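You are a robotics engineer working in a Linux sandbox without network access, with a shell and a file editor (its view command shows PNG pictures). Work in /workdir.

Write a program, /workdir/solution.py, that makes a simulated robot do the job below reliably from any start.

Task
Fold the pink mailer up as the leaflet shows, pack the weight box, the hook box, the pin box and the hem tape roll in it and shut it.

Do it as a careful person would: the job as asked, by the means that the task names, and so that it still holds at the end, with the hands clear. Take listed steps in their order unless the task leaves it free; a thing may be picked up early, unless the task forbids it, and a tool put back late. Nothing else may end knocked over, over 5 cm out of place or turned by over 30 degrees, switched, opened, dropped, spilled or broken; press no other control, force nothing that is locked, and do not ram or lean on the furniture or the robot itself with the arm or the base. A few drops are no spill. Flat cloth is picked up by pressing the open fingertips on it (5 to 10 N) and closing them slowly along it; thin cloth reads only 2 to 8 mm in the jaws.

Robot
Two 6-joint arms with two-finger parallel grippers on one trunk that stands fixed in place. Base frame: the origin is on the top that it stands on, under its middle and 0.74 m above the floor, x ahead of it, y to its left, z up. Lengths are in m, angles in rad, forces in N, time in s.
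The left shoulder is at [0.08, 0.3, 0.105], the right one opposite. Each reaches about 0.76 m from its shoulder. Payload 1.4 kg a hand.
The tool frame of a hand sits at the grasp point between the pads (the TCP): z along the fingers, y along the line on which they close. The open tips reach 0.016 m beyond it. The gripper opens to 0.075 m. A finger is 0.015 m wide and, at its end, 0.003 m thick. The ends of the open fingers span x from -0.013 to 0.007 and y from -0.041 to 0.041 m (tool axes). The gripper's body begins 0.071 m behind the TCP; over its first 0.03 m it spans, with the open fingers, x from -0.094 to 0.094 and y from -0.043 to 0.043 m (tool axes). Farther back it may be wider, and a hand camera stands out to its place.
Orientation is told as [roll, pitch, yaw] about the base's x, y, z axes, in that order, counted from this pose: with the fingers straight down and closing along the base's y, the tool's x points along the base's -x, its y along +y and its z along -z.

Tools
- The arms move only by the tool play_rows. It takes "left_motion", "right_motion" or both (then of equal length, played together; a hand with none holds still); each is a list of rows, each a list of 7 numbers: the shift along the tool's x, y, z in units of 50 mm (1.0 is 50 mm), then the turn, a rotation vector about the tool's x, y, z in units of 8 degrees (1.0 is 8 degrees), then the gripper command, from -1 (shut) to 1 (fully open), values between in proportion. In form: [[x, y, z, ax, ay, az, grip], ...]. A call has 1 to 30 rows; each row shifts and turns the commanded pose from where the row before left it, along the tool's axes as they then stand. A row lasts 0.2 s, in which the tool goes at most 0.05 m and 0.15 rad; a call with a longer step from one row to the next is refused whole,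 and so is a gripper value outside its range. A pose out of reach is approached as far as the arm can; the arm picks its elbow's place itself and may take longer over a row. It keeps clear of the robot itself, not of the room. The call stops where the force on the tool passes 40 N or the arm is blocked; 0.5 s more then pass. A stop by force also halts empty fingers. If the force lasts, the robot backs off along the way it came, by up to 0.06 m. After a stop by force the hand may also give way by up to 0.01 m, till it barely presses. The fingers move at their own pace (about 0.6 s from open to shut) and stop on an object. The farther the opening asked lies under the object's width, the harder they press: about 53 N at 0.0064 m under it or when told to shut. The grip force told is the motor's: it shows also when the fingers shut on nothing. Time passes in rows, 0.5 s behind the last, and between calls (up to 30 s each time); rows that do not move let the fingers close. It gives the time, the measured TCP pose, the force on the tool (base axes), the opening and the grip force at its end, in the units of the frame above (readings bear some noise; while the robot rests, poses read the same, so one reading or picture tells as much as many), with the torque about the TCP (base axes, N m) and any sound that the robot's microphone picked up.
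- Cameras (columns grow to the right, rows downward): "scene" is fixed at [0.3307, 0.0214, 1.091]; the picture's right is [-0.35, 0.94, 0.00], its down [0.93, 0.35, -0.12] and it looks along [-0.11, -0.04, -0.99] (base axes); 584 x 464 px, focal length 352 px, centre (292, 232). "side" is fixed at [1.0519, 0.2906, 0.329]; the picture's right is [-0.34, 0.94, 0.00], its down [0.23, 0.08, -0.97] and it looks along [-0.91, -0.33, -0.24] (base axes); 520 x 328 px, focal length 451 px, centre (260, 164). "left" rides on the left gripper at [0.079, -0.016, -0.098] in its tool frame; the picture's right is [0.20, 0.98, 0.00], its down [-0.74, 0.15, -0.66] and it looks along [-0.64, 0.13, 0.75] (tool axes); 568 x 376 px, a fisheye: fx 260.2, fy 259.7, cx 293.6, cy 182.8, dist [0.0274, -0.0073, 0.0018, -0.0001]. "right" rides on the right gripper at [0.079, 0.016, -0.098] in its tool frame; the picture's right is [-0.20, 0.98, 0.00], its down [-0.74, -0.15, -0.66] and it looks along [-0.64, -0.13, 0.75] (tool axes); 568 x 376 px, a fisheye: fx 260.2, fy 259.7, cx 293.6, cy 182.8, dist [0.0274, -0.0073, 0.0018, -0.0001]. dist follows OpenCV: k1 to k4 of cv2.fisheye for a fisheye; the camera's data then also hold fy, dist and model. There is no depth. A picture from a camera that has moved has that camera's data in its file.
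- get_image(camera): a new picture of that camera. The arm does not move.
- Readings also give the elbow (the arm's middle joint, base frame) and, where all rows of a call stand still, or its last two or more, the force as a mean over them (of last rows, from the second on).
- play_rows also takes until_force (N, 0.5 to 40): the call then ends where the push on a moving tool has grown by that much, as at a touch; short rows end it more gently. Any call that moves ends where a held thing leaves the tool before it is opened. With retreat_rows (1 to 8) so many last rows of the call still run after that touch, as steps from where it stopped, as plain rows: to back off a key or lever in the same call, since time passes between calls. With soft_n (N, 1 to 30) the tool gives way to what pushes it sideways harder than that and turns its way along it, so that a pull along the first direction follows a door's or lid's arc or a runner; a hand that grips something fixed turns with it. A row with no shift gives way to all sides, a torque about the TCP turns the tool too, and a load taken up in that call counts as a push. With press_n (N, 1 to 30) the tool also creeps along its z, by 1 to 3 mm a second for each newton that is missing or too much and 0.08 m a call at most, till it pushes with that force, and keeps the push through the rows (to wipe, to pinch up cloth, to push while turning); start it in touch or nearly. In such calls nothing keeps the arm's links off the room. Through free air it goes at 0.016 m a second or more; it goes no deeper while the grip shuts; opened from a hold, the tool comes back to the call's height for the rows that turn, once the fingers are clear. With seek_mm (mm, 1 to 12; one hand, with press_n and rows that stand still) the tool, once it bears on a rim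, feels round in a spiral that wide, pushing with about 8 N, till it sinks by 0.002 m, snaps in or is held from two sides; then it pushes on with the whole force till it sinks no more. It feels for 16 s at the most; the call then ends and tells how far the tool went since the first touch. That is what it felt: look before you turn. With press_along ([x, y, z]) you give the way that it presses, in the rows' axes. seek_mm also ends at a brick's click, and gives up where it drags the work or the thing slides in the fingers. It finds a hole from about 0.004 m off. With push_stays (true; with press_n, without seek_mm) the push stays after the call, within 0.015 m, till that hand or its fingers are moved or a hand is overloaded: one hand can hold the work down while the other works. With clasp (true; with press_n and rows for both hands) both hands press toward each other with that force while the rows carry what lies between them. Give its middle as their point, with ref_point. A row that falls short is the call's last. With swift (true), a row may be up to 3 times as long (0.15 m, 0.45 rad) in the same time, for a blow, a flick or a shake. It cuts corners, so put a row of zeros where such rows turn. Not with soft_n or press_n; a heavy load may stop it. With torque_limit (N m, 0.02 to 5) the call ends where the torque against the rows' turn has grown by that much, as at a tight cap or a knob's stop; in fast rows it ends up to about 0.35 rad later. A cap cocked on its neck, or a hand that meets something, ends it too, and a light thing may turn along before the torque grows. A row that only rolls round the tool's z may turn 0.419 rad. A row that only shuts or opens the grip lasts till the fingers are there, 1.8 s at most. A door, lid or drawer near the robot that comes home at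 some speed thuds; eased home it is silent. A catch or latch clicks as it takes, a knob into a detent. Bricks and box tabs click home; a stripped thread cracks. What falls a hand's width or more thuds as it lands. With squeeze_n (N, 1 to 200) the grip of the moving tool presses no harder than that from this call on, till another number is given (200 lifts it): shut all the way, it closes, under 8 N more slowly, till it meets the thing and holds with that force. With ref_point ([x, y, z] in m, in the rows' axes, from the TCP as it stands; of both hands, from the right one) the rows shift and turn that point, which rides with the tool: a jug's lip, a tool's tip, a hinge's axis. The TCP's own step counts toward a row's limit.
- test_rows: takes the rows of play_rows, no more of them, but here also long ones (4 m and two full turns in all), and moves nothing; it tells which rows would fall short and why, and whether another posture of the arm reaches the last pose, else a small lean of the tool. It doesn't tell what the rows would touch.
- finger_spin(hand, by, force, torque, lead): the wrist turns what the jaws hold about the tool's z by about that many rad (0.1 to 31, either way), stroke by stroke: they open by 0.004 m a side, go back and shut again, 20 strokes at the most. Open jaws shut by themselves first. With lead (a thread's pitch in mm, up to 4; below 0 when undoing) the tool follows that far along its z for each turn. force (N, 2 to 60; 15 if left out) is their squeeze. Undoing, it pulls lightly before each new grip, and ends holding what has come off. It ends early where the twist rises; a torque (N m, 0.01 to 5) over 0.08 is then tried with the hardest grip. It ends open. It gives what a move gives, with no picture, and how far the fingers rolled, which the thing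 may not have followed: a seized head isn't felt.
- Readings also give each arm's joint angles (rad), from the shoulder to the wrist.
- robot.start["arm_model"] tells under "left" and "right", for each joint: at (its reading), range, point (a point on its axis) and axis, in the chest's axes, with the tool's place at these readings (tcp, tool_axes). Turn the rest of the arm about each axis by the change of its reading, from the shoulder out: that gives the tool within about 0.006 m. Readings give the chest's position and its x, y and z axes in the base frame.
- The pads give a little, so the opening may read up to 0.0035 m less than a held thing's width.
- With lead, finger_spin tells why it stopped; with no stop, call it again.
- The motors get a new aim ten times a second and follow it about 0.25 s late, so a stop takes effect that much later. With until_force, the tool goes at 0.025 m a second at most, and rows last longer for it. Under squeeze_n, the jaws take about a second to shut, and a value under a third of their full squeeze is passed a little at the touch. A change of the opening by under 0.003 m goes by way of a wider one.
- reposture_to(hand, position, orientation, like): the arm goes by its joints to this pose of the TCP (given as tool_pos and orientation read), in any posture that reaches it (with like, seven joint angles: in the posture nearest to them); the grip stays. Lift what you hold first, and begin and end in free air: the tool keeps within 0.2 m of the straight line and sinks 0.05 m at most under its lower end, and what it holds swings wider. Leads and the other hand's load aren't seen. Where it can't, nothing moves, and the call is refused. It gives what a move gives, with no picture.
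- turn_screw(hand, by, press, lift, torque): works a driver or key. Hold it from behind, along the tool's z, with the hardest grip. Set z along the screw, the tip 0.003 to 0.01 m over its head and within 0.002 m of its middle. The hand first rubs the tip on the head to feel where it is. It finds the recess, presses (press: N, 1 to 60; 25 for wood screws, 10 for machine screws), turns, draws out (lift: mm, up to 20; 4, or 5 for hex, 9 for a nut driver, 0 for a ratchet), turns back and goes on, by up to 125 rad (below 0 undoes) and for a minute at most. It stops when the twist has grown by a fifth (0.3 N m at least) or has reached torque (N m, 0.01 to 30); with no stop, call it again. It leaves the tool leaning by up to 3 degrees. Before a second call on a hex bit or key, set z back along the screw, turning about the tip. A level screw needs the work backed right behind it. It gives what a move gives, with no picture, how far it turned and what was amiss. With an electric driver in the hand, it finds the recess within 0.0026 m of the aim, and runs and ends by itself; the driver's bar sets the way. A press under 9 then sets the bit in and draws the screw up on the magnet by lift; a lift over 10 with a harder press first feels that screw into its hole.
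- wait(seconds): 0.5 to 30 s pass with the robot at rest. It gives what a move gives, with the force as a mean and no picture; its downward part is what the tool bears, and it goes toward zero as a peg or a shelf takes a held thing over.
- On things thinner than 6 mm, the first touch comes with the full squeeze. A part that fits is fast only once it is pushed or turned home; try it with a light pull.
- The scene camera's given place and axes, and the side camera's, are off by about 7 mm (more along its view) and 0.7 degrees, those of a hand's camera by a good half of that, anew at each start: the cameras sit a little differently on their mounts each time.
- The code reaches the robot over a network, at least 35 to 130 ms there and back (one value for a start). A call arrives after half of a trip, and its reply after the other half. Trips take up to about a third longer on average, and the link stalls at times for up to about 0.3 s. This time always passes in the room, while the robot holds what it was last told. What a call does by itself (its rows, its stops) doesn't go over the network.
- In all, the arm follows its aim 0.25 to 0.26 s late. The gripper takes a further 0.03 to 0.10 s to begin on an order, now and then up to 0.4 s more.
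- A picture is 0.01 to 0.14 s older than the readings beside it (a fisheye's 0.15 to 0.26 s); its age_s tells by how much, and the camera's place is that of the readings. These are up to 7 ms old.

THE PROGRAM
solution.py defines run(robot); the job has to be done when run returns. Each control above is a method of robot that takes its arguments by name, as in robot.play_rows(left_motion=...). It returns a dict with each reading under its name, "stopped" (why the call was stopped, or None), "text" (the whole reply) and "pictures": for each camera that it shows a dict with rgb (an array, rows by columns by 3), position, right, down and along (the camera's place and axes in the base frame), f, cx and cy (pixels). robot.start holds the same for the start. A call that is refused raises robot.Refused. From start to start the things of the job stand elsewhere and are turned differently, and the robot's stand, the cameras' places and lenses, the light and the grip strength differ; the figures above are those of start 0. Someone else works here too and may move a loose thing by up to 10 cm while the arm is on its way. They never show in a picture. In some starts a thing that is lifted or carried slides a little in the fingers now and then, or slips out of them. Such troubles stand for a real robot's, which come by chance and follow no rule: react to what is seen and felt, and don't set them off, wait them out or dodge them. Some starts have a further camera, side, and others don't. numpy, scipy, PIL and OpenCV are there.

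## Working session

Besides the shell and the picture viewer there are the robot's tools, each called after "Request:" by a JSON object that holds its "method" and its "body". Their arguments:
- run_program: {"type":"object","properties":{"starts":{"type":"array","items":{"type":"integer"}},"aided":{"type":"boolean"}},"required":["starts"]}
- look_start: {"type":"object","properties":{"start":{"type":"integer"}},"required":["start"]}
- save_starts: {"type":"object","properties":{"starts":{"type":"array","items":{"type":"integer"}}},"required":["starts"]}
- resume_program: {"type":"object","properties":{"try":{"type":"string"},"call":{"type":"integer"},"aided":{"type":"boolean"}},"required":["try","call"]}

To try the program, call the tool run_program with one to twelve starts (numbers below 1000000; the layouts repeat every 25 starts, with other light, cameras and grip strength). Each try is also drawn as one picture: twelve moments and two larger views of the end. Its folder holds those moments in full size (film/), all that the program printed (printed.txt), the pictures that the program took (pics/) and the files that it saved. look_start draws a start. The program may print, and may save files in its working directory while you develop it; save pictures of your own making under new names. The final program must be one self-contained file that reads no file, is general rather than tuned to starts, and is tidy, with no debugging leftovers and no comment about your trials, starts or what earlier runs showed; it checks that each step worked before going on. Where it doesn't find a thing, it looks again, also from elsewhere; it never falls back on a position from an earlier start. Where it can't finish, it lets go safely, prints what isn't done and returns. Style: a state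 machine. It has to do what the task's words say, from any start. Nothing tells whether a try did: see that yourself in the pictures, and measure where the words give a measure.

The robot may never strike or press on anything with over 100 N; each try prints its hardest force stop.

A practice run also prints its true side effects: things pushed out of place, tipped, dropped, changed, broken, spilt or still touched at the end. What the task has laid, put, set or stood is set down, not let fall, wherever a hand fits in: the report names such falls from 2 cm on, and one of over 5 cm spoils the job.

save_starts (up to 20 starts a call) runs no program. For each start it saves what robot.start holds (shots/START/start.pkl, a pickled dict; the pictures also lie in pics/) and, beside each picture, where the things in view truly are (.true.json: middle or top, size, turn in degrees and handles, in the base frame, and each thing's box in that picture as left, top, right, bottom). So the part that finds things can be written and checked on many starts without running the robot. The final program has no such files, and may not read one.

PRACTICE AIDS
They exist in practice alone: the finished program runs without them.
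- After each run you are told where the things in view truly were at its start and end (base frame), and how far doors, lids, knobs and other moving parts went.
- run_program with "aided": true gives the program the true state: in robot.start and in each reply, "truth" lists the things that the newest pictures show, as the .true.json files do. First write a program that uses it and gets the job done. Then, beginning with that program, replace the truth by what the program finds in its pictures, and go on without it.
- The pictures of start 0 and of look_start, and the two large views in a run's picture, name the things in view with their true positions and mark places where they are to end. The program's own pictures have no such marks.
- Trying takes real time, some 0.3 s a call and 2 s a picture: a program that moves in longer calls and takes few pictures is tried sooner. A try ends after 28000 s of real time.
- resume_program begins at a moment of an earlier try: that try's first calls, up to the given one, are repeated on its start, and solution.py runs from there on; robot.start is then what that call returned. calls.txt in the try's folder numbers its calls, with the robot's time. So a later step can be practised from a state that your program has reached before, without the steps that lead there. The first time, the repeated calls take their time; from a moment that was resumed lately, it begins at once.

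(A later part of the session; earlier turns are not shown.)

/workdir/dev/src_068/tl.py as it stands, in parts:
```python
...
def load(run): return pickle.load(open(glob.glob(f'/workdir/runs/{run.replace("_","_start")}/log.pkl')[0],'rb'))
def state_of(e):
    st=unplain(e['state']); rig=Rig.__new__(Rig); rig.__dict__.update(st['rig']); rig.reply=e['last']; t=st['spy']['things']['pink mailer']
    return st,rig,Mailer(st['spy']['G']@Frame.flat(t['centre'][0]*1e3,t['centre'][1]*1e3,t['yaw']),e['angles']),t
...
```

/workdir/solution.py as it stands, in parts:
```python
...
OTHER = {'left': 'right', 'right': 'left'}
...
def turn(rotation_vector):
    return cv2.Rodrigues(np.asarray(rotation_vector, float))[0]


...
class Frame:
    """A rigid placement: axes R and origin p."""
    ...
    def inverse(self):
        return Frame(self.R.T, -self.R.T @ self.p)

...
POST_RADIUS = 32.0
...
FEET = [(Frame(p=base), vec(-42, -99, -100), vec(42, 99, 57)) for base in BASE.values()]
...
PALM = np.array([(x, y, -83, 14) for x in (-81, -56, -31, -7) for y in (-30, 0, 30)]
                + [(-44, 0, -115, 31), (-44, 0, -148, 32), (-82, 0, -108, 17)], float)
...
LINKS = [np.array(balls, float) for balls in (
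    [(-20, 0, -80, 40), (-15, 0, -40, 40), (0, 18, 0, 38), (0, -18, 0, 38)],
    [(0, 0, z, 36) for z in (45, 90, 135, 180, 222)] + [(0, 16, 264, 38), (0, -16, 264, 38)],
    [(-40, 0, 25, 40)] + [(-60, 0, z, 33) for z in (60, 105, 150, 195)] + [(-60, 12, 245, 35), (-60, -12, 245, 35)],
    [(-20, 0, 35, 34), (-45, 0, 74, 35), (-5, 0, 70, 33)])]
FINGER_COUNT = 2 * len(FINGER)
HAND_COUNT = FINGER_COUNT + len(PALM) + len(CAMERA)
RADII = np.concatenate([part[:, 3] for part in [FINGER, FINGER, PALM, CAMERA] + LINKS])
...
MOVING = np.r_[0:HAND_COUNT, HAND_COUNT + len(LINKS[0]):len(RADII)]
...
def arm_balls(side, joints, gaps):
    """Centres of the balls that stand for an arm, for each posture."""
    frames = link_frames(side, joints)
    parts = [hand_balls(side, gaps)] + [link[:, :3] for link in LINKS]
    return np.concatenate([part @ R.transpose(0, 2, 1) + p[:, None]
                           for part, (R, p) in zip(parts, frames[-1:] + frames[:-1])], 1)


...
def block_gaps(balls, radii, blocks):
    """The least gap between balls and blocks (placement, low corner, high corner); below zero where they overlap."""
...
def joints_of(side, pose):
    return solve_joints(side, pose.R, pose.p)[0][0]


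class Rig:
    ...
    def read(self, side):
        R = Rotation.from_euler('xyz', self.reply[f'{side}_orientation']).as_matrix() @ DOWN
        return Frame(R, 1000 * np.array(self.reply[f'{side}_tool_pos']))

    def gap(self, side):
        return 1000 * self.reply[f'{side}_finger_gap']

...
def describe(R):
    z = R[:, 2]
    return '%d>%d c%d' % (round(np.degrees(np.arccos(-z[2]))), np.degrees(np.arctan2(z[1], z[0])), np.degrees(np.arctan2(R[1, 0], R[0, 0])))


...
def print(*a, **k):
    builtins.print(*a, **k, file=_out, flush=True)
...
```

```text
truly, at the end (base frame, m): pink mailer middle [0.226, -0.011, 0.002], turned -93.0 degrees; weight box middle [0.264, 0.027, 0.012], turned -87.0 degrees; pink mailer inside top [0.23, -0.011, 0.003], turned -93.0 degrees; hook box middle [0.257, -0.063, 0.013], turned -97.0 degrees; pin box middle [0.204, 0.02, 0.012], turned 87.0 degrees; hem tape roll middle [0.203, -0.05, 0.013], turned -24.0 degrees; notions order tray middle [0.368, 0.313, 0.005], turned 60.0 degrees; pink mailer right wall top middle [0.222, -0.106, 0.067], turned to 79.1 degrees (shut 90.0, open 0.0); pink mailer right back ear middle [0.256, -0.108, 0.032], turned to 89.6 degrees (shut 90.0, open 0.0); pink mailer right outer wall middle [0.221, -0.11, 0.034], turned to 89.7 degrees (shut 90.0, open 0.0); pink mailer left wall top middle [0.23, 0.084, 0.067], turned to 83.6 degrees (shut 90.0, open 0.0); pink mailer right inner wall middle [0.222, -0.102, 0.036], turned to 100.2 degrees (shut 90.0, open 0.0); pink mailer right lid wing middle [0.222, -0.098, 0.04], turned to 89.1 degrees (shut 90.0, open 0.0); pink mailer left back ear middle [0.265, 0.082, 0.032], turned to 89.6 degrees (shut 90.0, open 0.0); thread guide post middle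 [0.467, 0.481, 0.027], turned 45.0 degrees; pink mailer left outer wall middle [0.23, 0.087, 0.034], turned to 89.6 degrees (shut 90.0, open 0.0)
truly, parts that move: pink mailer right inner wall turns from 90 (shut) to 0 (open) degrees: 0 at the start, 0 to 110 on the way, 100.2 at the end; pink mailer front wall turns from 90 (shut) to 0 (open) degrees: 0 at the start, 0 to 158.5 on the way, 86.4 at the end; pink mailer right outer wall turns from 90 (shut) to 0 (open) degrees: 0 at the start, 0 to 90.4 on the way, 89.7 at the end; pink mailer right front ear turns from 90 (shut) to 0 (open) degrees: -0 at the start, -69.9 to 167 on the way, 89.6 at the end; pink mailer right wall top turns from 90 (shut) to 0 (open) degrees: 0 at the start, 0 to 98.9 on the way, 79.1 at the end; pink mailer back wall turns from 90 (shut) to 0 (open) degrees: -0 at the start, -0.1 to 138.9 on the way, 91.2 at the end; pink mailer right back ear turns from 90 (shut) to 0 (open) degrees: 0 at the start, -8.2 to 151.6 on the way, 89.6 at the end; pink mailer left outer wall turns from 90 (shut) to 0 (open) degrees: 0 at the start, 0 to 90.4 on the way, 89.6 at the end

start 56: the program ran to its end; ended at 760 s after 484 calls; force stops 0; side effects: none; picture: runs/070_start56/film.png
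truly, at the start (base frame, m): pink mailer middle [0.163, -0.035, 0.002], turned 45.0 degrees; weight box middle [0.377, 0.382, 0.014], turned -78.0 degrees; pink mailer inside top [0.16, -0.033, 0.003], turned 45.0 degrees; hook box middle [0.391, 0.281, 0.015], turned -85.0 degrees; pin box middle [0.454, 0.393, 0.014], turned -80.0 degrees; hem tape roll middle [0.469, 0.292, 0.015], turned -82.0 degrees; notions order tray middle [0.422, 0.337, 0.005], turned -82.0 degrees; pink mailer right inner wall middle [0.306, 0.108, 0.002], turned to 0.0 degrees (shut 90.0, open 0.0); bobbin cover middle [0.552, 0.474, 0.018], turned 45.0 degrees; thread guide post middle [0.502, 0.516, 0.027], turned 45.0 degrees; bobbin case middle [0.615, 0.403, 0.007], turned 45.0 degrees; pink mailer right wall top middle [0.281, 0.083, 0.002], turned to 0.0 degrees (shut 90.0, open 0.0); pink mailer front wall middle [0.231, -0.103, 0.002], turned to 0.0 degrees (shut 90.0, open 0.0); pin rack middle [0.555, 0.513, 0.009], turned 45.0 degrees; pink mailer left front ear middle [0.143, -0.19, 0.002], turned to -0.0 degrees (shut 90.0, open 0.0); pink mailer right outer wall middle [0.255, 0.057, 0.002], turned to 0.0 degrees (shut 90.0, open 0.0)
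truly, at the end (base frame, m): pink mailer middle [0.238, -0.022, 0.002], turned -90.0 degrees; weight box middle [0.272, 0.016, 0.012], turned -88.0 degrees; pink mailer inside top [0.242, -0.022, 0.003], turned -90.0 degrees; hook box middle [0.272, -0.074, 0.013], turned -94.0 degrees; pin box middle [0.224, 0.008, 0.012], turned -89.0 degrees; hem tape roll middle [0.217, -0.062, 0.013], turned -164.0 degrees; notions order tray middle [0.422, 0.337, 0.005], turned -82.0 degrees; pink mailer right wall top middle [0.239, -0.117, 0.067], turned to 79.9 degrees (shut 90.0, open 0.0); pink mailer right back ear middle [0.273, -0.117, 0.032], turned to 89.6 degrees (shut 90.0, open 0.0); pink mailer right outer wall middle [0.239, -0.121, 0.034], turned to 89.7 degrees (shut 90.0, open 0.0); pink mailer right lid wing middle [0.239, -0.109, 0.04], turned to 89.1 degrees (shut 90.0, open 0.0); pink mailer right inner wall middle [0.239, -0.113, 0.036], turned to 99.4 degrees (shut 90.0, open 0.0); pink mailer left wall top middle [0.238, 0.073, 0.067], turned to 80.1 degrees (shut 90.0, open 0.0); pink mailer right front ear middle [0.201, -0.117, 0.035], turned to 89.6 degrees (shut 90.0, open 0.0); pink mailer left back ear middle [0.272, 0.073, 0.032], turned to 89.6 degrees (shut 90.0, open 0.0); pink mailer left outer wall middle [0.237, 0.076, 0.034], turned to 89.7 degrees (shut 90.0, open 0.0)
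truly, parts that move: pink mailer right inner wall turns from 90 (shut) to 0 (open) degrees: 0 at the start, 0 to 111.3 on the way, 99.4 at the end; pink mailer right wall top turns from 90 (shut) to 0 (open) degrees: 0 at the start, 0 to 98.6 on the way, 79.9 at the end; pink mailer front wall turns from 90 (shut) to 0 (open) degrees: 0 at the start, 0 to 159.3 on the way, 86.2 at the end; pink mailer left front ear turns from 90 (shut) to 0 (open) degrees: -0 at the start, -72.4 to 158.2 on the way, 89.5 at the end; pink mailer right outer wall turns from 90 (shut) to 0 (open) degrees: 0 at the start, 0 to 90.4 on the way, 89.7 at the end; pink mailer back wall turns from 90 (shut) to 0 (open) degrees: -0 at the start, -0.1 to 139.5 on the way, 91.2 at the end; pink mailer left outer wall turns from 90 (shut) to 0 (open) degrees: 0 at the start, 0 to 90.4 on the way, 89.7 at the end; pink mailer right front ear turns from 90 (shut) to 0 (open) degrees: -0 at the start, -72.4 to 169.8 on the way, 89.6 at the end

start 61: the program ran to its end; ended at 864 s after 516 calls; force stops 0; side effects: none; picture: runs/070_start61/film.png
truly, at the start (base frame, m): pink mailer middle [0.14, 0.09, 0.002], turned 90.0 degrees; weight box middle [0.162, 0.475, 0.014], turned 96.0 degrees; pink mailer inside top [0.136, 0.09, 0.003], turned 90.0 degrees; hook box middle [0.159, 0.577, 0.015], turned 89.0 degrees; pin box middle [0.084, 0.473, 0.014], turned 94.0 degrees; hem tape roll middle [0.08, 0.575, 0.015], turned 92.0 degrees; pink mailer right front ear middle [0.235, 0.214, 0.002], turned to -0.0 degrees (shut 90.0, open 0.0); pink mailer right inner wall middle [0.14, 0.292, 0.002], turned to 0.0 degrees (shut 90.0, open 0.0); pink mailer right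 wall top middle [0.14, 0.257, 0.002], turned to 0.0 degrees (shut 90.0, open 0.0); pink mailer front wall middle [0.236, 0.09, 0.002], turned to 0.0 degrees (shut 90.0, open 0.0); pink mailer right outer wall middle [0.14, 0.221, 0.002], turned to 0.0 degrees (shut 90.0, open 0.0); pink mailer left front ear middle [0.235, -0.034, 0.002], turned to -0.0 degrees (shut 90.0, open 0.0); pink mailer left inner wall middle [0.14, -0.112, 0.002], turned to 0.0 degrees (shut 90.0, open 0.0); pink mailer left wall top middle [0.14, -0.077, 0.002], turned to 0.0 degrees (shut 90.0, open 0.0); notions order tray middle [0.121, 0.525, 0.005], turned 92.0 degrees; pink mailer right back ear middle [0.045, 0.214, 0.002], turned to 0.0 degrees (shut 90.0, open 0.0)
truly, at the end (base frame, m): pink mailer middle [0.164, -0.022, 0.002], turned -90.0 degrees; weight box middle [0.194, 0.027, 0.012], turned -75.0 degrees; pink mailer inside top [0.168, -0.022, 0.003], turned -90.0 degrees; hook box middle [0.198, -0.057, 0.013], turned -89.0 degrees; pin box middle [0.144, 0.014, 0.012], turned -89.0 degrees; hem tape roll middle [0.135, -0.056, 0.013], turned 10.0 degrees; pink mailer right back ear middle [0.199, -0.116, 0.032], turned to 89.6 degrees (shut 90.0, open 0.0); pink mailer right wall top middle [0.164, -0.117, 0.067], turned to 80.0 degrees (shut 90.0, open 0.0); pink mailer right outer wall middle [0.164, -0.12, 0.034], turned to 89.7 degrees (shut 90.0, open 0.0); pink mailer right inner wall middle [0.164, -0.113, 0.036], turned to 99.2 degrees (shut 90.0, open 0.0); pink mailer right lid wing middle [0.164, -0.109, 0.04], turned to 89.1 degrees (shut 90.0, open 0.0); pink mailer left wall top middle [0.163, 0.074, 0.067], turned to 78.2 degrees (shut 90.0, open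 0.0); pink mailer left back ear middle [0.197, 0.074, 0.032], turned to 89.6 degrees (shut 90.0, open 0.0); pink mailer right front ear middle [0.127, -0.117, 0.035], turned to 89.6 degrees (shut 90.0, open 0.0); pink mailer left outer wall middle [0.163, 0.077, 0.034], turned to 89.7 degrees (shut 90.0, open 0.0); pink mailer left inner wall middle [0.163, 0.07, 0.036], turned to 101.0 degrees (shut 90.0, open 0.0)
truly, parts that move: pink mailer right front ear turns from 90 (shut) to 0 (open) degrees: -0 at the start, -78.3 to 157.2 on the way, 89.6 at the end; pink mailer right inner wall turns from 90 (shut) to 0 (open) degrees: 0 at the start, 0 to 111.8 on the way, 99.2 at the end; pink mailer right wall top turns from 90 (shut) to 0 (open) degrees: 0 at the start, 0 to 98.2 on the way, 80 at the end; pink mailer front wall turns from 90 (shut) to 0 (open) degrees: 0 at the start, -1.8 to 161.1 on the way, 86.1 at the end; pink mailer right outer wall turns from 90 (shut) to 0 (open) degrees: 0 at the start, -0.1 to 90.4 on the way, 89.7 at the end; pink mailer left front ear turns from 90 (shut) to 0 (open) degrees: -0 at the start, -78.3 to 161.7 on the way, 89.6 at the end; pink mailer left inner wall turns from 90 (shut) to 0 (open) degrees: 0 at the start, 0 to 111.7 on the way, 101 at the end; pink mailer left wall top turns from 90 (shut) to 0 (open) degrees: 0 at the start, 0 to 99 on the way, 78.2 at the end

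start 54: the program ran to its end; ended at 612 s after 388 calls; force stops 0; side effects: none; picture: runs/070_start54/film.png
truly, at the start (base frame, m): pink mailer middle [0.233, 0.035, 0.002], turned 45.0 degrees; weight box middle [0.544, 0.328, 0.014], turned -137.0 degrees; pink mailer inside top [0.231, 0.038, 0.003], turned 45.0 degrees; hook box middle [0.465, 0.264, 0.015], turned -144.0 degrees; pin box middle [0.593, 0.267, 0.014], turned -139.0 degrees; hem tape roll middle [0.514, 0.202, 0.015], turned -141.0 degrees; pink mailer right inner wall middle [0.376, 0.178, 0.002], turned to 0.0 degrees (shut 90.0, open 0.0); notions order tray middle [0.529, 0.265, 0.005], turned -141.0 degrees; pink mailer right wall top middle [0.351, 0.153, 0.002], turned to 0.0 degrees (shut 90.0, open 0.0); pink mailer right back ear middle [0.253, 0.19, 0.002], turned to 0.0 degrees (shut 90.0, open 0.0); pink mailer right outer wall middle [0.326, 0.128, 0.002], turned to 0.0 degrees (shut 90.0, open 0.0); pink mailer right lid wing middle [0.176, 0.25, 0.002], turned to 0.0 degrees (shut 90.0, open 0.0); pink mailer right front ear middle [0.388, 0.055, 0.002], turned to -0.0 degrees (shut 90.0, open 0.0); pink mailer left front ear middle [0.213, -0.119, 0.002], turned to -0.0 degrees (shut 90.0, open 0.0); pink mailer front wall middle [0.301, -0.033, 0.002], turned to 0.0 degrees (shut 90.0, open 0.0); pink mailer back wall middle [0.165, 0.104, 0.002], turned to -0.0 degrees (shut 90.0, open 0.0)
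truly, at the end (base frame, m): pink mailer middle [0.182, -0.159, 0.002], turned -66.0 degrees; weight box middle [0.197, -0.096, 0.012], turned 114.0 degrees; pink mailer inside top [0.186, -0.158, 0.003], turned -66.0 degrees; hook box middle [0.233, -0.178, 0.013], turned 114.0 degrees; pin box middle [0.241, -0.188, 0.053], turned -11.0 degrees; hem tape roll middle [0.514, 0.202, 0.015], turned -141.0 degrees; pink mailer right lid wing middle [0.315, -0.222, 0.123], turned to -0.1 degrees (shut 90.0, open 0.0); pink mailer tuck flap middle [0.307, -0.104, 0.204], turned to -0.8 degrees (shut 90.0, open 0.0); pink mailer right wall top middle [0.22, -0.246, 0.067], turned to 81.1 degrees (shut 90.0, open 0.0); pink mailer lid middle [0.27, -0.121, 0.122], turned to -22.6 degrees (shut 90.0, open 0.0); pink mailer right back ear middle [0.254, -0.231, 0.035], turned to 89.5 degrees (shut 90.0, open 0.0); pink mailer right outer wall middle [0.221, -0.249, 0.034], turned to 89.6 degrees (shut 90.0, open 0.0); pink mailer right inner wall middle [0.219, -0.243, 0.036], turned to 98.2 degrees (shut 90.0, open 0.0); pink mailer right front ear middle [0.186, -0.261, 0.035], turned to 89.5 degrees (shut 90.0, open 0.0); pink mailer back wall middle [0.243, -0.133, 0.034], turned to 86.2 degrees (shut 90.0, open 0.0); notions order tray middle [0.529, 0.266, 0.005], turned -141.0 degrees
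truly, parts that move: pink mailer right inner wall turns from 90 (shut) to 0 (open) degrees: 0 at the start, 0 to 111.6 on the way, 98.2 at the end; pink mailer right wall top turns from 90 (shut) to 0 (open) degrees: 0 at the start, 0 to 99 on the way, 81.1 at the end; pink mailer right back ear turns from 90 (shut) to 0 (open) degrees: 0 at the start, -6.2 to 149.2 on the way, 89.5 at the end; pink mailer right outer wall turns from 90 (shut) to 0 (open) degrees: 0 at the start, 0 to 90.4 on the way, 89.6 at the end; pink mailer right lid wing turns from 90 (shut) to 0 (open) degrees: 0 at the start, -0.1 to 2.3 on the way, -0.1 at the end; pink mailer right front ear turns from 90 (shut) to 0 (open) degrees: -0 at the start, -72.2 to 165.9 on the way, 89.5 at the end; pink mailer left front ear turns from 90 (shut) to 0 (open) degrees: -0 at the start, -72.2 to 149.6 on the way, 89.5 at the end; pink mailer front wall turns from 90 (shut) to 0 (open) degrees: 0 at the start, 0 to 159.3 on the way, 86.1 at the end

start 70: the program ran to its end; ended at 801 s after 519 calls; force stops 0; side effects: none; picture: runs/070_start70/film.png
truly, at the start (base frame, m): pink mailer middle [0.233, 0.035, 0.002], turned 45.0 degrees; weight box middle [0.329, 0.392, 0.014], turned -44.0 degrees; pink mailer inside top [0.231, 0.038, 0.003], turned 45.0 degrees; hook box middle [0.398, 0.316, 0.015], turned -51.0 degrees; pin box middle [0.387, 0.444, 0.014], turned -46.0 degrees; hem tape roll middle [0.456, 0.369, 0.015], turned -48.0 degrees; notions order tray middle [0.392, 0.38, 0.005], turned -48.0 degrees; pink mailer right inner wall middle [0.376, 0.178, 0.002], turned to 0.0 degrees (shut 90.0, open 0.0); pink mailer right wall top middle [0.351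, 0.153, 0.002], turned to 0.0 degrees (shut 90.0, open 0.0); pink mailer right back ear middle [0.253, 0.19, 0.002], turned to 0.0 degrees (shut 90.0, open 0.0); pink mailer right outer wall middle [0.326, 0.128, 0.002], turned to 0.0 degrees (shut 90.0, open 0.0); pink mailer right lid wing middle [0.176, 0.25, 0.002], turned to 0.0 degrees (shut 90.0, open 0.0); pink mailer right front ear middle [0.388, 0.055, 0.002], turned to -0.0 degrees (shut 90.0, open 0.0); pink mailer left front ear middle [0.213, -0.119, 0.002], turned to -0.0 degrees (shut 90.0, open 0.0); pink mailer front wall middle [0.301, -0.033, 0.002], turned to 0.0 degrees (shut 90.0, open 0.0); pink mailer back wall middle [0.165, 0.104, 0.002], turned to -0.0 degrees (shut 90.0, open 0.0)
truly, at the end (base frame, m): pink mailer middle [0.235, 0.022, 0.002], turned -89.0 degrees; weight box middle [0.272, 0.06, 0.012], turned -87.0 degrees; pink mailer inside top [0.239, 0.022, 0.003], turned -89.0 degrees; hook box middle [0.273, -0.029, 0.013], turned -91.0 degrees; pin box middle [0.224, 0.053, 0.012], turned -89.0 degrees; hem tape roll middle [0.221, -0.016, 0.013], turned -129.0 degrees; notions order tray middle [0.392, 0.38, 0.005], turned -48.0 degrees; pink mailer left wall top middle [0.234, 0.117, 0.067], turned to 79.5 degrees (shut 90.0, open 0.0); pink mailer left back ear middle [0.269, 0.118, 0.032], turned to 89.6 degrees (shut 90.0, open 0.0); pink mailer left outer wall middle [0.234, 0.121, 0.034], turned to 89.7 degrees (shut 90.0, open 0.0); pink mailer left lid wing middle [0.234, 0.11, 0.04], turned to 89.1 degrees (shut 90.0, open 0.0); pink mailer left inner wall middle [0.234, 0.114, 0.036], turned to 99.8 degrees (shut 90.0, open 0.0); pink mailer right wall top middle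 [0.237, -0.073, 0.067], turned to 80.4 degrees (shut 90.0, open 0.0); pink mailer left front ear middle [0.197, 0.117, 0.035], turned to 89.6 degrees (shut 90.0, open 0.0); pink mailer right back ear middle [0.271, -0.072, 0.032], turned to 89.6 degrees (shut 90.0, open 0.0); pink mailer right outer wall middle [0.237, -0.076, 0.034], turned to 89.6 degrees (shut 90.0, open 0.0)
truly, parts that move: pink mailer right inner wall turns from 90 (shut) to 0 (open) degrees: 0 at the start, 0 to 110.4 on the way, 98.9 at the end; pink mailer right wall top turns from 90 (shut) to 0 (open) degrees: 0 at the start, 0 to 99.1 on the way, 80.4 at the end; pink mailer right back ear turns from 90 (shut) to 0 (open) degrees: 0 at the start, -12.5 to 151.8 on the way, 89.6 at the end; pink mailer right outer wall turns from 90 (shut) to 0 (open) degrees: 0 at the start, 0 to 90.4 on the way, 89.6 at the end; pink mailer right lid wing turns from 90 (shut) to 0 (open) degrees: 0 at the start, -0.8 to 150.9 on the way, 89.1 at the end; pink mailer right front ear turns from 90 (shut) to 0 (open) degrees: -0 at the start, -72.8 to 163.2 on the way, 89.6 at the end; pink mailer left front ear turns from 90 (shut) to 0 (open) degrees: -0 at the start, -72.8 to 164 on the way, 89.6 at the end; pink mailer front wall turns from 90 (shut) to 0 (open) degrees: 0 at the start, -0.1 to 159.4 on the way, 86.1 at the end

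start 63: the program ran to its end; ended at 848 s after 561 calls; force stops 0; side effects: none; picture: runs/070_start63/film.png
truly, at the start (base frame, m): pink mailer middle [0.163, -0.035, 0.002], turned 45.0 degrees; weight box middle [0.433, 0.262, 0.014], turned 128.0 degrees; pink mailer inside top [0.16, -0.033, 0.003], turned 45.0 degrees; hook box middle [0.376, 0.347, 0.015], turned 121.0 degrees; pin box middle [0.368, 0.219, 0.014], turned 126.0 degrees; hem tape roll middle [0.31, 0.303, 0.015], turned 124.0 degrees; notions order tray middle [0.372, 0.283, 0.005], turned 124.0 degrees; pink mailer right inner wall middle [0.306, 0.108, 0.002], turned to 0.0 degrees (shut 90.0, open 0.0); bobbin cover middle [0.552, 0.474, 0.018], turned 45.0 degrees; thread guide post middle [0.502, 0.516, 0.027], turned 45.0 degrees; pink mailer right wall top middle [0.281, 0.083, 0.002], turned to 0.0 degrees (shut 90.0, open 0.0); bobbin case middle [0.615, 0.403, 0.007], turned 45.0 degrees; pink mailer front wall middle [0.231, -0.103, 0.002], turned to 0.0 degrees (shut 90.0, open 0.0); pin rack middle [0.555, 0.513, 0.009], turned 45.0 degrees; pink mailer right back ear middle [0.183, 0.119, 0.002], turned to 0.0 degrees (shut 90.0, open 0.0); pink mailer right outer wall middle [0.255, 0.057, 0.002], turned to 0.0 degrees (shut 90.0, open 0.0)
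truly, at the end (base frame, m): pink mailer middle [0.255, 0.025, 0.002], turned -91.0 degrees; weight box middle [0.286, 0.067, 0.012], turned 93.0 degrees; pink mailer inside top [0.259, 0.025, 0.003], turned -91.0 degrees; hook box middle [0.284, -0.022, 0.013], turned 85.0 degrees; pin box middle [0.227, 0.058, 0.012], turned 89.0 degrees; hem tape roll middle [0.224, -0.011, 0.013], turned 40.0 degrees; notions order tray middle [0.372, 0.283, 0.005], turned 124.0 degrees; pink mailer left wall top middle [0.257, 0.12, 0.067], turned to 81.0 degrees (shut 90.0, open 0.0); pink mailer left back ear middle [0.291, 0.119, 0.032], turned to 89.6 degrees (shut 90.0, open 0.0); pink mailer left outer wall middle [0.257, 0.123, 0.034], turned to 89.6 degrees (shut 90.0, open 0.0); pink mailer left inner wall middle [0.257, 0.116, 0.036], turned to 98.3 degrees (shut 90.0, open 0.0); pink mailer left front ear middle [0.219, 0.121, 0.035], turned to 89.5 degrees (shut 90.0, open 0.0); pink mailer right wall top middle [0.253, -0.07, 0.067], turned to 79.6 degrees (shut 90.0, open 0.0); pink mailer right back ear middle [0.288, -0.071, 0.032], turned to 89.6 degrees (shut 90.0, open 0.0); pink mailer right outer wall middle [0.253, -0.074, 0.034], turned to 89.7 degrees (shut 90.0, open 0.0); pink mailer right inner wall middle [0.254, -0.066, 0.036], turned to 99.6 degrees (shut 90.0, open 0.0)
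truly, parts that move: pink mailer right inner wall turns from 90 (shut) to 0 (open) degrees: 0 at the start, 0 to 111.2 on the way, 99.6 at the end; pink mailer right wall top turns from 90 (shut) to 0 (open) degrees: 0 at the start, 0 to 99.1 on the way, 79.6 at the end; pink mailer front wall turns from 90 (shut) to 0 (open) degrees: 0 at the start, -1.2 to 158.3 on the way, 86.1 at the end; pink mailer right back ear turns from 90 (shut) to 0 (open) degrees: 0 at the start, -4.1 to 149.9 on the way, 89.6 at the end; pink mailer right outer wall turns from 90 (shut) to 0 (open) degrees: 0 at the start, 0 to 90.4 on the way, 89.7 at the end; pink mailer back wall turns from 90 (shut) to 0 (open) degrees: -0 at the start, -0.5 to 136.7 on the way, 91.2 at the end; pink mailer left outer wall turns from 90 (shut) to 0 (open) degrees: 0 at the start, -0.1 to 90.4 on the way, 89.6 at the end; pink mailer right front ear turns from 90 (shut) to 0 (open) degrees: -0 at the start, -68.9 to 162.6 on the way, 89.6 at the end
```

```bash
cd /workdir/src; cp -r /workdir/src /workdir/dev/src_070; for n in 58 59 68 67 62 50 51 56 61 54 70 63; do echo "== $n"; awk '/^[a-z]/{s=$0} /^  [a-z]|^   in |^   !|Error|LEFT|END/{if ($0 !~ /click/) print "  " s ": " $0}' ../runs/070_start$n/out.txt | sed -E 's/ +/ /g' | cut -c1-170 | head -14; tail -1 ../runs/070_start$n/out.txt | cut -c1-200; done
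```

```text
== 58
 fold in the right front ear: ! 143 None ["right hand out of reach, approached as far as the arm can: row 6 (row 6: the arm would meet the robot's body; short by 0.018 m 
 fold in the right front ear: in ['fold_ear', 'bring', 'carry', 'move', 'play']
 fold in the right front ear: the arm was held up: right hand out of reach, approached as far as the arm can
 fold in the right front ear: ! 157 None ["right hand out of reach, approached as far as the arm can: row 5 (row 5: the arm would meet the robot's body; short by 0.005 m 
 fold in the right front ear: in ['fold_ear', 'bring', 'take_hold', 'move', 'play']
 fold in the right front ear: the arm was held up: right hand out of reach, approached as far as the arm can
 fold in the right front ear: ! 158 None ["right hand out of reach, approached as far as the arm can: row 1 (row 1: the arm would meet the robot's body; short by 0.003 m 
 fold in the right front ear: ! 159 None ["right hand out of reach, approached as far as the arm can: row 1 (row 1: the arm would meet the robot's body; short by 0.004 m 
 fold in the right front ear: ! 160 None ["right hand out of reach, approached as far as the arm can: row 1 (row 1: the arm would meet the robot's body; short by 0.004 m 
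 fold in the right front ear: ! 164 None ["right hand out of reach, approached as far as the arm can: row 5 (row 5: the arm would meet the robot's body; short by 0.006 m 
 fold in the right front ear: in ['fold_ear', 'bring', 'take_hold', 'move', 'play']
 fold in the right front ear: the arm was held up: right hand out of reach, approached as far as the arm can
 fold in the right front ear: ! 165 None ["right hand out of reach, approached as far as the arm can: row 1 (row 1: the arm would meet the robot's body; short by 0.004 m 
 fold in the right front ear: ! 166 None ["right hand out of reach, approached as far as the arm can: row 1 (row 1: the arm would meet the robot's body; short by 0.004 m 
   ! 170 None ["right hand out of reach, approached as far as the arm can: row 1 (row 1: the arm would meet the robot's body; short by 0.004 m and 0.017 rad)"]
== 59
 roll in the left wall: ! 283 stopped in row 2 (left hand): the held thing left the tool; the commanded pose is now the measured one ['stopped in row 2 (left hand): the h
 shut the lid: LEFT []
 shut the lid: [546 t=782] END [189, 2] -90.0 tilt 0 fw=86 bw=89 lid=93 tf=86 lfe=90 lbe=90 low=90 lwt=81 liw=98 llw=89 rfe=90 rbe=90 row=90 rwt=82 riw=98 rlw=90
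  [558 t=795] {'lwt': 8} [189, 2] -90.0 tilt 0 
== 68
 pack the weight box: in ['pack', 'transfer', 'transfer', 'approach']
 pack the weight box: the weight box is no longer where it was
 shut the lid: LEFT []
 shut the lid: [542 t=812] END [232, -2] -92.0 tilt 0 fw=86 bw=90 lid=92 tf=88 lfe=90 lbe=90 low=90 lwt=80 liw=100 llw=89 rfe=90 rbe=90 row=90 rwt=83 riw=96 rlw=89
  [554 t=828] {'liw': -10, 'lwt': 10} [232, -2] -92.0 tilt 0 
== 67
 shut the lid: LEFT []
 shut the lid: [532 t=816] END [249, -39] -102.0 tilt 0 fw=86 bw=91 lid=91 tf=89 lfe=90 lbe=90 low=90 lwt=79 liw=100 llw=90 rfe=90 rbe=90 row=90 rwt=82 riw=98 rlw=89
  [544 t=831] {'lwt': 10} [249, -39] -102.0 tilt 0 
== 62
 roll in the left wall: ! 270 None ["left hand out of reach, approached as far as the arm can: row 8 (row 8: the arm would meet the robot's body; short by 0.008 m and 0.0
 roll in the left wall: in ['fold_flap', 'seat_tabs', 'move', 'play']
 roll in the left wall: the arm was held up: left hand out of reach, approached as far as the arm can
 roll in the left wall: ! 271 None ["left hand out of reach, approached as far as the arm can: row 1 (row 1: the arm would meet the robot's body; short by 0.006 m and 0.0
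 roll in the left wall: ! 272 None ["left hand out of reach, approached as far as the arm can: row 1 (row 1: the arm would meet the robot's body; short by 0.006 m and 0.0
 roll in the left wall: ! 273 None ["left hand out of reach, approached as far as the arm can: row 1 (row 1: the arm would meet the robot's body; short by 0.006 m and 0.0
 roll in the left wall: in ['fold_flap', 'hold_for_flap', 'bring', 'park', 'go', 'travel', 'play']
 roll in the left wall: the arm was held up: stopped in row 15 (left hand): the force on the tool passed its limit at 40 N (the readings are from after the stop); the com
 fold the right lid wing: ! 457 stopped in row 8 (left hand): the held thing left the tool; the commanded pose is now the measured one ['stopped in row 8 (left hand): the
 fold the right lid wing: in ['fold_wing', 'take_hold', 'move', 'play']
 fold the right lid wing: the arm was held up: stopped in row 8 (left hand): the held thing left the tool; the commanded pose is now the measured one
 shut the lid: LEFT []
 shut the lid: [607 t=908] END [288, -8] -103.0 tilt 0 fw=87 bw=91 lid=91 tf=89 lfe=90 lbe=90 low=90 lwt=82 liw=98 llw=89 rfe=90 rbe=90 row=90 rwt=81 riw=98 rlw=90
  [619 t=920] {'riw': -9, 'lwt': 8, 'rlw': 8, 'rwt': 9} [288, -8] -103.0 tilt 0 
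== 50
 pack the hook box: ! 354 None ['left hand out of reach, approached as far as the arm can: row 21 (row 21: the arm would meet the other arm; short by 0.006 m and 0.0 rad)
 pack the hook box: in ['pack', 'transfer', 'transfer', 'run', 'move', 'play']
 pack the hook box: the arm was held up: left hand out of reach, approached as far as the arm can
 pack the hook box: ! 355 None ['left hand out of reach, approached as far as the arm can: row 1 (row 1: the arm would meet the other arm; short by 0.003 m and 0.017 rad)
 pack the hook box: ! 356 None ['left hand out of reach, approached as far as the arm can: row 1 (row 1: the arm would meet the other arm; short by 0.004 m and 0.017 rad)
 pack the hook box: ! 357 None ['the right upper arm leant on something, up to 5 N: ']
 pack the hook box: ! 358 None ['the right upper arm leant on something, up to 6 N: ']
 pack the hook box: ! 362 None ['heard: thud, thud, thud']
 pack the hook box: in ['pack', 'transfer', 'transfer', 'pick_up']
 pack the hook box: the fingers missed the hook box
 pack the hook box: in ['pack', 'transfer', 'transfer', 'approach']
 pack the hook box: the hook box is out of reach
 pack the hook box: LEFT ['pack the hook box']
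 pack the hook box: [390 t=579] END [183, -404] 120.0 tilt 122 fw=91 bw=91 lid=8 lfe=90 lbe=90 low=90 lwt=93 liw=86 llw=25 rfe=90 rbe=90 row=90 rwt=79 riw=100
  [396 t=579] OFF [1245.4 -787.1] 110.3 {'llw': -21, 'riw': -10, 'rwt': 10, 'lid': -39} [183, -404] 120.0 tilt 122 
== 51
 shut the lid: LEFT []
 shut the lid: [492 t=782] END [226, -11] -93.0 tilt 0 fw=86 bw=91 lid=91 tf=89 lfe=90 lbe=90 low=90 lwt=84 liw=96 llw=89 rfe=90 rbe=90 row=90 rwt=79 riw=100 rlw=89
  [504 t=798] {'riw': -11, 'rlw': 10, 'rwt': 10} [226, -11] -93.0 tilt 0 
== 56
 roll in the right wall: ! 262 stopped in row 2 (right hand): the held thing left the tool; the commanded pose is now the measured one ['stopped in row 2 (right hand): th
 shut the lid: LEFT []
 shut the lid: [472 t=743] END [238, -22] -90.0 tilt 0 fw=86 bw=91 lid=91 tf=89 lfe=90 lbe=90 low=90 lwt=80 liw=99 llw=90 rfe=90 rbe=90 row=90 rwt=80 riw=99 rlw=89
  [484 t=760] {'riw': -10, 'rwt': 10, 'lwt': 9, 'rlw': 14} [238, -22] -90.0 tilt 0 
== 61
 shut the lid: LEFT []
 shut the lid: [504 t=847] END [164, -22] -90.0 tilt 0 fw=86 bw=91 lid=91 tf=89 lfe=90 lbe=90 low=90 lwt=78 liw=101 llw=88 rfe=90 rbe=90 row=90 rwt=80 riw=99 rlw=89
  [516 t=864] {'riw': -10, 'rwt': 10, 'liw': -11, 'rlw': 9, 'lwt': 11} [164, -22] -90.0 tilt 0 
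== 54
 pack the pin box: ! 333 None ['left hand out of reach, approached as far as the arm can: row 13 (row 13: the arm would meet the other arm; short by 0.004 m and 0.017 rad
 pack the pin box: in ['pack', 'transfer', 'transfer', 'run', 'move', 'play']
 pack the pin box: the arm was held up: left hand out of reach, approached as far as the arm can
 pack the pin box: ! 334 None ['left hand out of reach, approached as far as the arm can: row 1 (row 1: the arm would meet the other arm; short by 0.006 m and 0.017 rad)'
 pack the pin box: ! 335 None ['left hand out of reach, approached as far as the arm can: row 1 (row 1: the arm would meet the other arm; short by 0.005 m and 0.017 rad)'
 pack the pin box: ! 336 None ['left hand out of reach, approached as far as the arm can: row 1 (row 1: the arm would meet the other arm; short by 0.005 m and 0.017 rad)'
 pack the pin box: in ['pack', 'hunt']
 pack the pin box: the pin box is not to be seen
 pack the pin box: in ['pack', 'hunt']
 pack the pin box: the pin box is not to be seen
 pack the pin box: LEFT ['pack the pin box']
 pack the pin box: [381 t=608] END [182, -159] -66.0 tilt 0 fw=86 bw=86 lid=-23 lfe=90 lbe=90 low=90 lwt=81 liw=98 rfe=90 rbe=90 row=90 rwt=81 riw=98
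  [388 t=611] {'rwt': 9, 'riw': -9} [182, -159] -66.0 tilt 0 
== 70
 shut the lid: LEFT []
 shut the lid: [507 t=783] END [235, 22] -89.0 tilt 0 fw=86 bw=91 lid=90 tf=89 lfe=90 lbe=90 low=90 lwt=80 liw=100 llw=89 rfe=90 rbe=90 row=90 rwt=80 riw=99 rlw=89
  [519 t=800] {'liw': -10, 'lwt': 10, 'rwt': 9} [235, 22] -89.0 tilt 0 
== 63
 pack the pin box: in ['pack', 'transfer', 'transfer', 'pick_up']
 pack the pin box: the fingers missed the pin box
 shut the lid: LEFT []
 shut the lid: [549 t=831] END [255, 25] -91.0 tilt 0 fw=86 bw=91 lid=91 tf=89 lfe=90 lbe=90 low=90 lwt=81 liw=98 llw=89 rfe=90 rbe=90 row=90 rwt=80 riw=100 rlw=92
  [561 t=848] {'lwt': 8, 'liw': -9, 'rwt': 10, 'riw': -10} [255, 25] -91.0 tilt 0 llw=89
```

```bash
cd /workdir/src; ls -l --time-style=full-iso ../solution.py ../runs/070_start62/out.txt ../runs/070_start58/out.txt ../runs/070_start62/film.png | cut -c30-; cat > /tmp/r4.py <<'EOF'
__name__='x'; exec(open('/workdir/src/tl.py').read())
kind=lambda i:'finger' if i<FINGER_COUNT else 'palm' if i<FINGER_COUNT+len(PALM) else 'cam' if i<HAND_COUNT else ['turret','upper','fore','wrist'][np.searchsorted(np.cumsum([len(l) for l in LINKS]),i-HAND_COUNT,'right')]
def gaps(s,T,gap,other):
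    A=arm_balls(s,joints_of(s,T),gap)[0]; post=np.hypot(A[:,0],A[:,1])-RADII-POST_RADIUS; k=post.argmin()
    D=np.linalg.norm(A[:,None]-other,axis=2)-RADII[:,None]-RADII; i,j=np.unravel_index(D.argmin(),D.shape)
    own=np.linalg.norm(A[:HAND_COUNT,None]-A[HAND_COUNT:HAND_COUNT+11],axis=2)-RADII[:HAND_COUNT,None]-RADII[HAND_COUNT:HAND_COUNT+11]
    ft=np.array([block_gaps(A[m][None,None],RADII[m],FEET)[0] for m in MOVING]); m=MOVING[ft.argmin()]
    return f'post {post[k]:.0f} {kind(k)}{k} at {A[k].round()} | arm {D.min():.0f} {kind(i)}-{kind(j)} at {A[i].round()} | own {own.min():.0f} | feet {ft.min():.0f} {kind(m)} at {A[m].round()}'
for run in sys.argv[1:]:
    L=load(run); seen=0
    for p,x in zip(L,L[1:]):
        why=str([v for k,v in x['r'].items() if 'out of reach' in k])
        if why=='[]' or x['name']!='play_rows': continue
        s=[k for k in x['r'] if 'out of reach' in k][0].split()[0]; row=int(why.split()[1])
        st,rig,m,t=state_of(x); other=arm_balls(OTHER[s],joints_of(OTHER[s],rig.read(OTHER[s])),rig.gap(OTHER[s]))[0]
        rows=x['kw'][s+'_motion']; T=rig.sent[s]
        for r in rows[:row-1:-1]: T=T@Frame(turn(np.radians(8)*np.array(r[3:6])),np.array(r[:3])*50).inverse()
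        print(run,x['n'],s,why[2:110]); print('    asked',T.p.round(),describe(T.R),gaps(s,T,rig.gap(s),other)); print('    read ',rig.read(s).p.round(),gaps(s,rig.read(s),rig.gap(s),other)[:150])
        seen+=1
        if seen>=(3 if '58' in run else 2): break
EOF
python3 /tmp/r4.py 070_58 070_62 070_50 070_54 | sed -E 's/ +/ /g; s/\. / /g; s/\.\]/]/g'
```

```text
156 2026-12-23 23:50:28.255792425 +0000 ../runs/070_start58/out.txt
378 1970-01-01 00:00:00.000000000 +0000 ../runs/070_start62/film.png
595 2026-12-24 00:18:06.383163241 +0000 ../runs/070_start62/out.txt
709 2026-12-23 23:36:48.895274503 +0000 ../solution.py
070_58 143 right row 6 (row 6: the arm would meet the robot's body; short by 0.018 m and 0.052 rad)"]
 asked [ 87 -133 53] 12>72 c-87 post 40 palm64 at [ 49 -71 148] | arm 301 finger-turret at [ 90 -61 134] | own 2 | feet 53 upper at [ 60 -298 146]
 read [ 72 -120 55] post 21 wrist102 at [ 58 -66 235] | arm 290 finger-turret at [ 78 -49 137] | own 10 | feet 54 upper at [ 60 -296 147]
070_58 157 right row 5 (row 5: the arm would meet the robot's body; short by 0.005 m and 0.0 rad)"]
 asked [ 73 -123 49] 12>66 c-90 post 16 finger29 at [ 29 -49 126] | arm 292 finger-turret at [ 98 -51 131] | own 6 | feet 54 upper at [ 60 -295 147]
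 read [ 72 -122 57] post 16 finger29 at [ 29 -50 136] | arm 293 finger-turret at [ 98 -52 141] | own 9 | feet 54 upper at [ 60 -296 147]
070_58 158 right row 1 (row 1: the arm would meet the robot's body; short by 0.003 m and 0.017 rad)"]
 asked [ 72 -123 54] 12>68 c-90 post 24 palm64 at [ 37 -59 149] | arm 292 finger-turret at [ 79 -52 135] | own 7 | feet 54 upper at [ 60 -296 147]
 read [ 73 -121 57] post 23 palm64 at [ 37 -58 152] | arm 291 finger-turret at [ 79 -51 139] | own 9 | feet 54 upper at [ 60 -296 147]
070_62 270 left row 8 (row 8: the arm would meet the robot's body; short by 0.008 m and 0.035 rad)"]
 asked [181 34 -12] 24>6 c163 post 14 cam82 at [56 34 53] | arm 63 wrist-wrist at [167 -28 160] | own 190 | feet 56 upper at [ 69 271 149]
 read [206 1 25] post 23 cam82 at [73 5 72] | arm 41 wrist-wrist at [169 -37 200] | own 212 | feet 56 upper at [ 68 274 149]
070_62 271 left row 1 (row 1: the arm would meet the robot's body; short by 0.006 m and 0.017 rad)"]
 asked [203 2 20] 31>-6 c169 post 20 cam82 at [71 6 69] | arm 43 wrist-wrist at [168 -37 195] | own 212 | feet 56 upper at [ 68 274 149]
 read [206 1 25] post 23 cam82 at [73 5 73] | arm 42 wrist-wrist at [169 -36 200] | own 213 | feet 56 upper at [ 68 274 149]
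070_50 354 left row 21 (row 21: the arm would meet the other arm; short by 0.006 m and 0.0 rad)']
 asked [ 136 -198 70] 14>-90 c94 post 26 upper93 at [ 85 45 224] | arm -0 finger-upper at [ 101 -270 154] | own 97 | feet 8 finger at [ 111 -199 57]
 read [ 191 -175 111] post 47 upper93 at [101 60 246] | arm 58 finger-upper at [ 150 -248 190] | own 90 | feet 36 upper at [ 73 244 129]
070_50 355 left row 1 (row 1: the arm would meet the other arm; short by 0.003 m and 0.017 rad)']
 asked [ 191 -178 109] 16>-59 c97 post 46 upper93 at [100 58 244] | arm 56 finger-upper at [ 150 -251 189] | own 91 | feet 36 upper at [ 73 243 129]
 read [ 171 -176 105] post 42 upper93 at [ 96 58 244] | arm 43 finger-upper at [ 133 -249 186] | own 87 | feet 36 upper at [ 72 243 129]
070_54 333 left row 13 (row 13: the arm would meet the other arm; short by 0.004 m and 0.017 rad)']
 asked [ 290 -186 105] 25>0 c-128 post 84 upper93 at [137 70 247] | arm 20 wrist-finger at [ 263 -194 276] | own 171 | feet 36 upper at [ 82 246 129]
 read [ 291 -177 112] post 86 upper93 at [137 74 254] | arm 22 wrist-finger at [ 264 -187 283] | own 169 | feet 37 upper at [ 82 247 130]
070_54 334 left row 1 (row 1: the arm would meet the other arm; short by 0.006 m and 0.017 rad)']
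 asked [ 290 -183 111] 25>0 c-128 post 85 upper93 at [137 73 252] | arm 21 wrist-finger at [ 263 -190 282] | own 171 | feet 37 upper at [ 82 247 130]
 read [ 291 -178 112] post 86 upper93 at [137 75 254] | arm 22 wrist-finger at [ 264 -187 283] | own 170 | feet 37 upper at [ 82 247 130]
```

```bash
cd /workdir; grep -l "test_rows" runs/*/calls.txt | head -5; for d in $(grep -l "test_rows" runs/*/calls.txt | head -12 | xargs -n1 dirname); do cat $d/out.txt $d/printed.txt 2>/dev/null | grep -iE "short|would" | cut -c1-420 | head -2; done | head -12; for n in 58 50 54 62; do echo == $n; grep -E "^[a-z]|station|way|legs" runs/070_start$n/out.txt | sed -E 's/ +/ /g' | awk '/^[a-z]/{s=$0;next}{print s": "$0}' | grep -E "$([ $n = 58 ] && echo 'back wall|front ear' || ([ $n = 62 ] && echo 'left wall' || echo 'near the tray'))" | cut -c1-210 | head -6; done; grep -h -A2 "^set the box near" runs/070_start*/out.txt | grep station
```

```text
runs/003_start4/calls.txt
right hand out of reach, approached as far as the arm can: row 2 (row 2: joint 4 at its end (1 is at the shoulder); short by 0.025 m and 0.0 rad)
right hand would fall short: row 1 (row 1: the arm would meet the robot's body; short by 0.087 m and 0.0 rad; no clear posture reaches the last pose from here) ['stopped', 'text', 'right hand would fall short', 'truth', 'pictures']
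== 58
fold up the back wall:  station 41 90 [175. -95.] 230 [40, 39]
fold up the back wall:  way 33
fold up the back wall:  legs 60.0 [('right', '4>90 c180', [50.0, -67.0, 36.0], 8), ('right', '30>173 c2', [-50.0, -67.0, 36.0], 7)]
fold in the right front ear:  station 4 21 [280. -55.] 305 [7, 0]
fold in the right front ear:  way 87
fold in the right front ear:  legs 238.0 [('right', '16>165 c1', [50.0, -67.0, 36.0], 6), ('left', '30>6 c177', [-50.0, -67.0, 36.0], 1)]
== 50
set the box near the tray:  station 1 49 [245. -40.] 270 [0, 2, 4, 1, 33]
set the box near the tray:  way 12
set the box near the tray:  legs 0.0 [('left', '15>90 c-90', [-94.0, 0.0, 32.0], 4)]
== 54
set the box near the tray:  station 1 40 [265. -20.] 270 [0, 2, 5, 1, 24]
set the box near the tray:  way 3
set the box near the tray:  legs 0.0 [('left', '0>0 c-90', [-94.0, -25.0, 32.0], 3)]
== 62
roll in the left wall:  station 34 66 [210. -85.] 255 [31, 13]
roll in the left wall:  way 2
roll in the left wall:  legs 0.0 [('left', '4>90 c180', [-50.0, -67.0, 36.0], 4)]
roll in the left wall:  legs 86.0 [('right', '25>90 c-90', [95.0, 20.0, 26.0], 1)]
roll in the left wall:  station 24 41 [290. -45.] 255 [19, 10]
roll in the left wall:  way 11
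   station 1 49 [245. -40.] 270 [0, 2, 4, 1, 33]
   station 1 36 [265. -20.] 270 [0, 2, 4, 1, 21]
```

```bash
cd /workdir/src; for n in 50 54; do echo == $n; awk '/^set the box near/{f=1} f' ../runs/070_start$n/out.txt | sed -E 's/ +/ /g' | grep -v "^ !" | cut -c1-130 | head -32; done
```

```text
== 50
set the box near the tray
 @ 9 325 481
 station 1 49 [245. -40.] 270 [0, 2, 4, 1, 33]
 way 12
 legs 0.0 [('left', '15>90 c-90', [-94.0, 0.0, 32.0], 4)]
 [331 t=490] {'liw': -12, 'lwt': 11} [244, -44] -89.0 tilt 0 
 [335 t=492] {'liw': -11, 'lwt': 11} [244, -44] -89.0 tilt 0 
pack the weight box
 @ 10 335 492
 grip weight box 1.0 12>-44 c135
 grip weight box 1.0 12>-44 c135
 spot 338 weight box left [-5.9 -5.8] 0.92 tilt 0 [-281. 103. 5.]
 seen [-5.2 -3.2 0. ] 3 0.92
 carry 31 [48, 45, 45, 59, 73, 87, 101, 101, 101, 101, 101, 88]
 [342 t=507] {'liw': -11, 'lwt': 11, 'rwt': 10} [244, -44] -89.0 tilt 0 
 spot 345 weight box left False 0.11 tilt 0 [-41. 5. 3.]
pack the hook box
 @ 11 345 514
 grip hook box 2.0 12>-50 c129
 grip hook box 2.0 12>-50 c129
 spot 348 hook box left [-4.6 -5.6] 1.06 tilt 0 [-204. 172. 5.]
 seen [-2.9 -3.4 0. ] 0 1.06
 carry 63 [50, 59, 101, 101, 115, 129, 129, 115, 115, 101, 101, 101, 90]
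 [353 t=535] OFF [ -2.2 -37.1] -3.9 {'llw': -10, 'liw': -11, 'lwt': 11, 'lid': -24} [172, -238] -83.0 tilt 0 llw=14
 in ['pack', 'transfer', 'transfer', 'run', 'move', 'play']
 the arm was held up: left hand out of reach, approached as far as the arm can
 [361 t=545] OFF [-46.6 -48.8] -17.7 {'llw': -21, 'lid': -39} [183, -334] -76.0 tilt 5 lid=8 lwt=93 liw=86 llw=25
 [365 t=551] OFF [1245.4 -787.1] 110.3 [183, -404] 120.0 tilt 122 
pack the hook box
 @ 11 365 551
 spot 367 hook box left [ 2.7 -14.4] 0.57 tilt 0 [1009. 742. 0.]
 grip hook box inf 36>-85 c95
== 54
set the box near the tray
 @ 9 287 436
 spot 288 weight box scene [4.8 1. ] 0.82 tilt 0 [-109. 389. 5.]
 spot 288 hook box scene [4.3 2.2] 0.92 tilt 0 [-94. 288. 5.]
 spot 288 pin box scene [ 4.6 -0. ] 0.95 tilt 0 [-31. 400. 5.]
 station 1 40 [265. -20.] 270 [0, 2, 5, 1, 24]
 way 3
 legs 0.0 [('left', '0>0 c-90', [-94.0, -25.0, 32.0], 3)]
 [293 t=443] {'liw': -10, 'lwt': 9} [265, -17] -88.0 tilt 0 
 [297 t=446] {'liw': -9, 'lwt': 9} [265, -17] -88.0 tilt 0 
pack the weight box
 @ 10 297 446
 grip weight box 1.0 12>40 c-139
 grip weight box 1.0 12>40 c-139
 seen [3.6 2.2 0. ] 1 0.9
 carry 84 [48, 45, 45, 73, 59, 87, 101, 115, 129, 129, 115, 115, 101, 101, 101, 101, 88]
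 [304 t=466] {'liw': -9, 'rwt': 9, 'lwt': 9} [265, -17] -88.0 tilt 0 
 spot 307 weight box left False 0.13 tilt 0 [-46. 3. 3.]
pack the hook box
 @ 11 307 472
 grip hook box 2.0 12>34 c-145
 grip hook box 2.0 12>34 c-145
 spot 309 hook box left [ 4.8 -0.4] 1.07 tilt 0 [-275. 208. 5.]
 seen [-0.5 2.6 0. ] 0 1.07
 carry 60 [50, 59, 73, 87, 101, 115, 115, 115, 115, 115, 115, 115, 101, 101, 101, 90]
 [314 t=493] {'rwt': 9, 'riw': -9, 'lwt': 9} [265, -17] -88.0 tilt 0 
 spot 317 hook box left False 0.24 tilt 0 [38. 7. 3.]
push the first two boxes back
 @ 12 317 499
 stroke left 21 0 18 3 0 0 18>0 c-179
 [320 t=504] {'liw': -9, 'rwt': 9, 'riw': -9, 'lwt': 9} [265, -17] -88.0 tilt 0 
 [324 t=510] {'liw': -9, 'rwt': 9, 'riw': -9, 'lwt': 9} [266, -17] -88.0 tilt 0 
```

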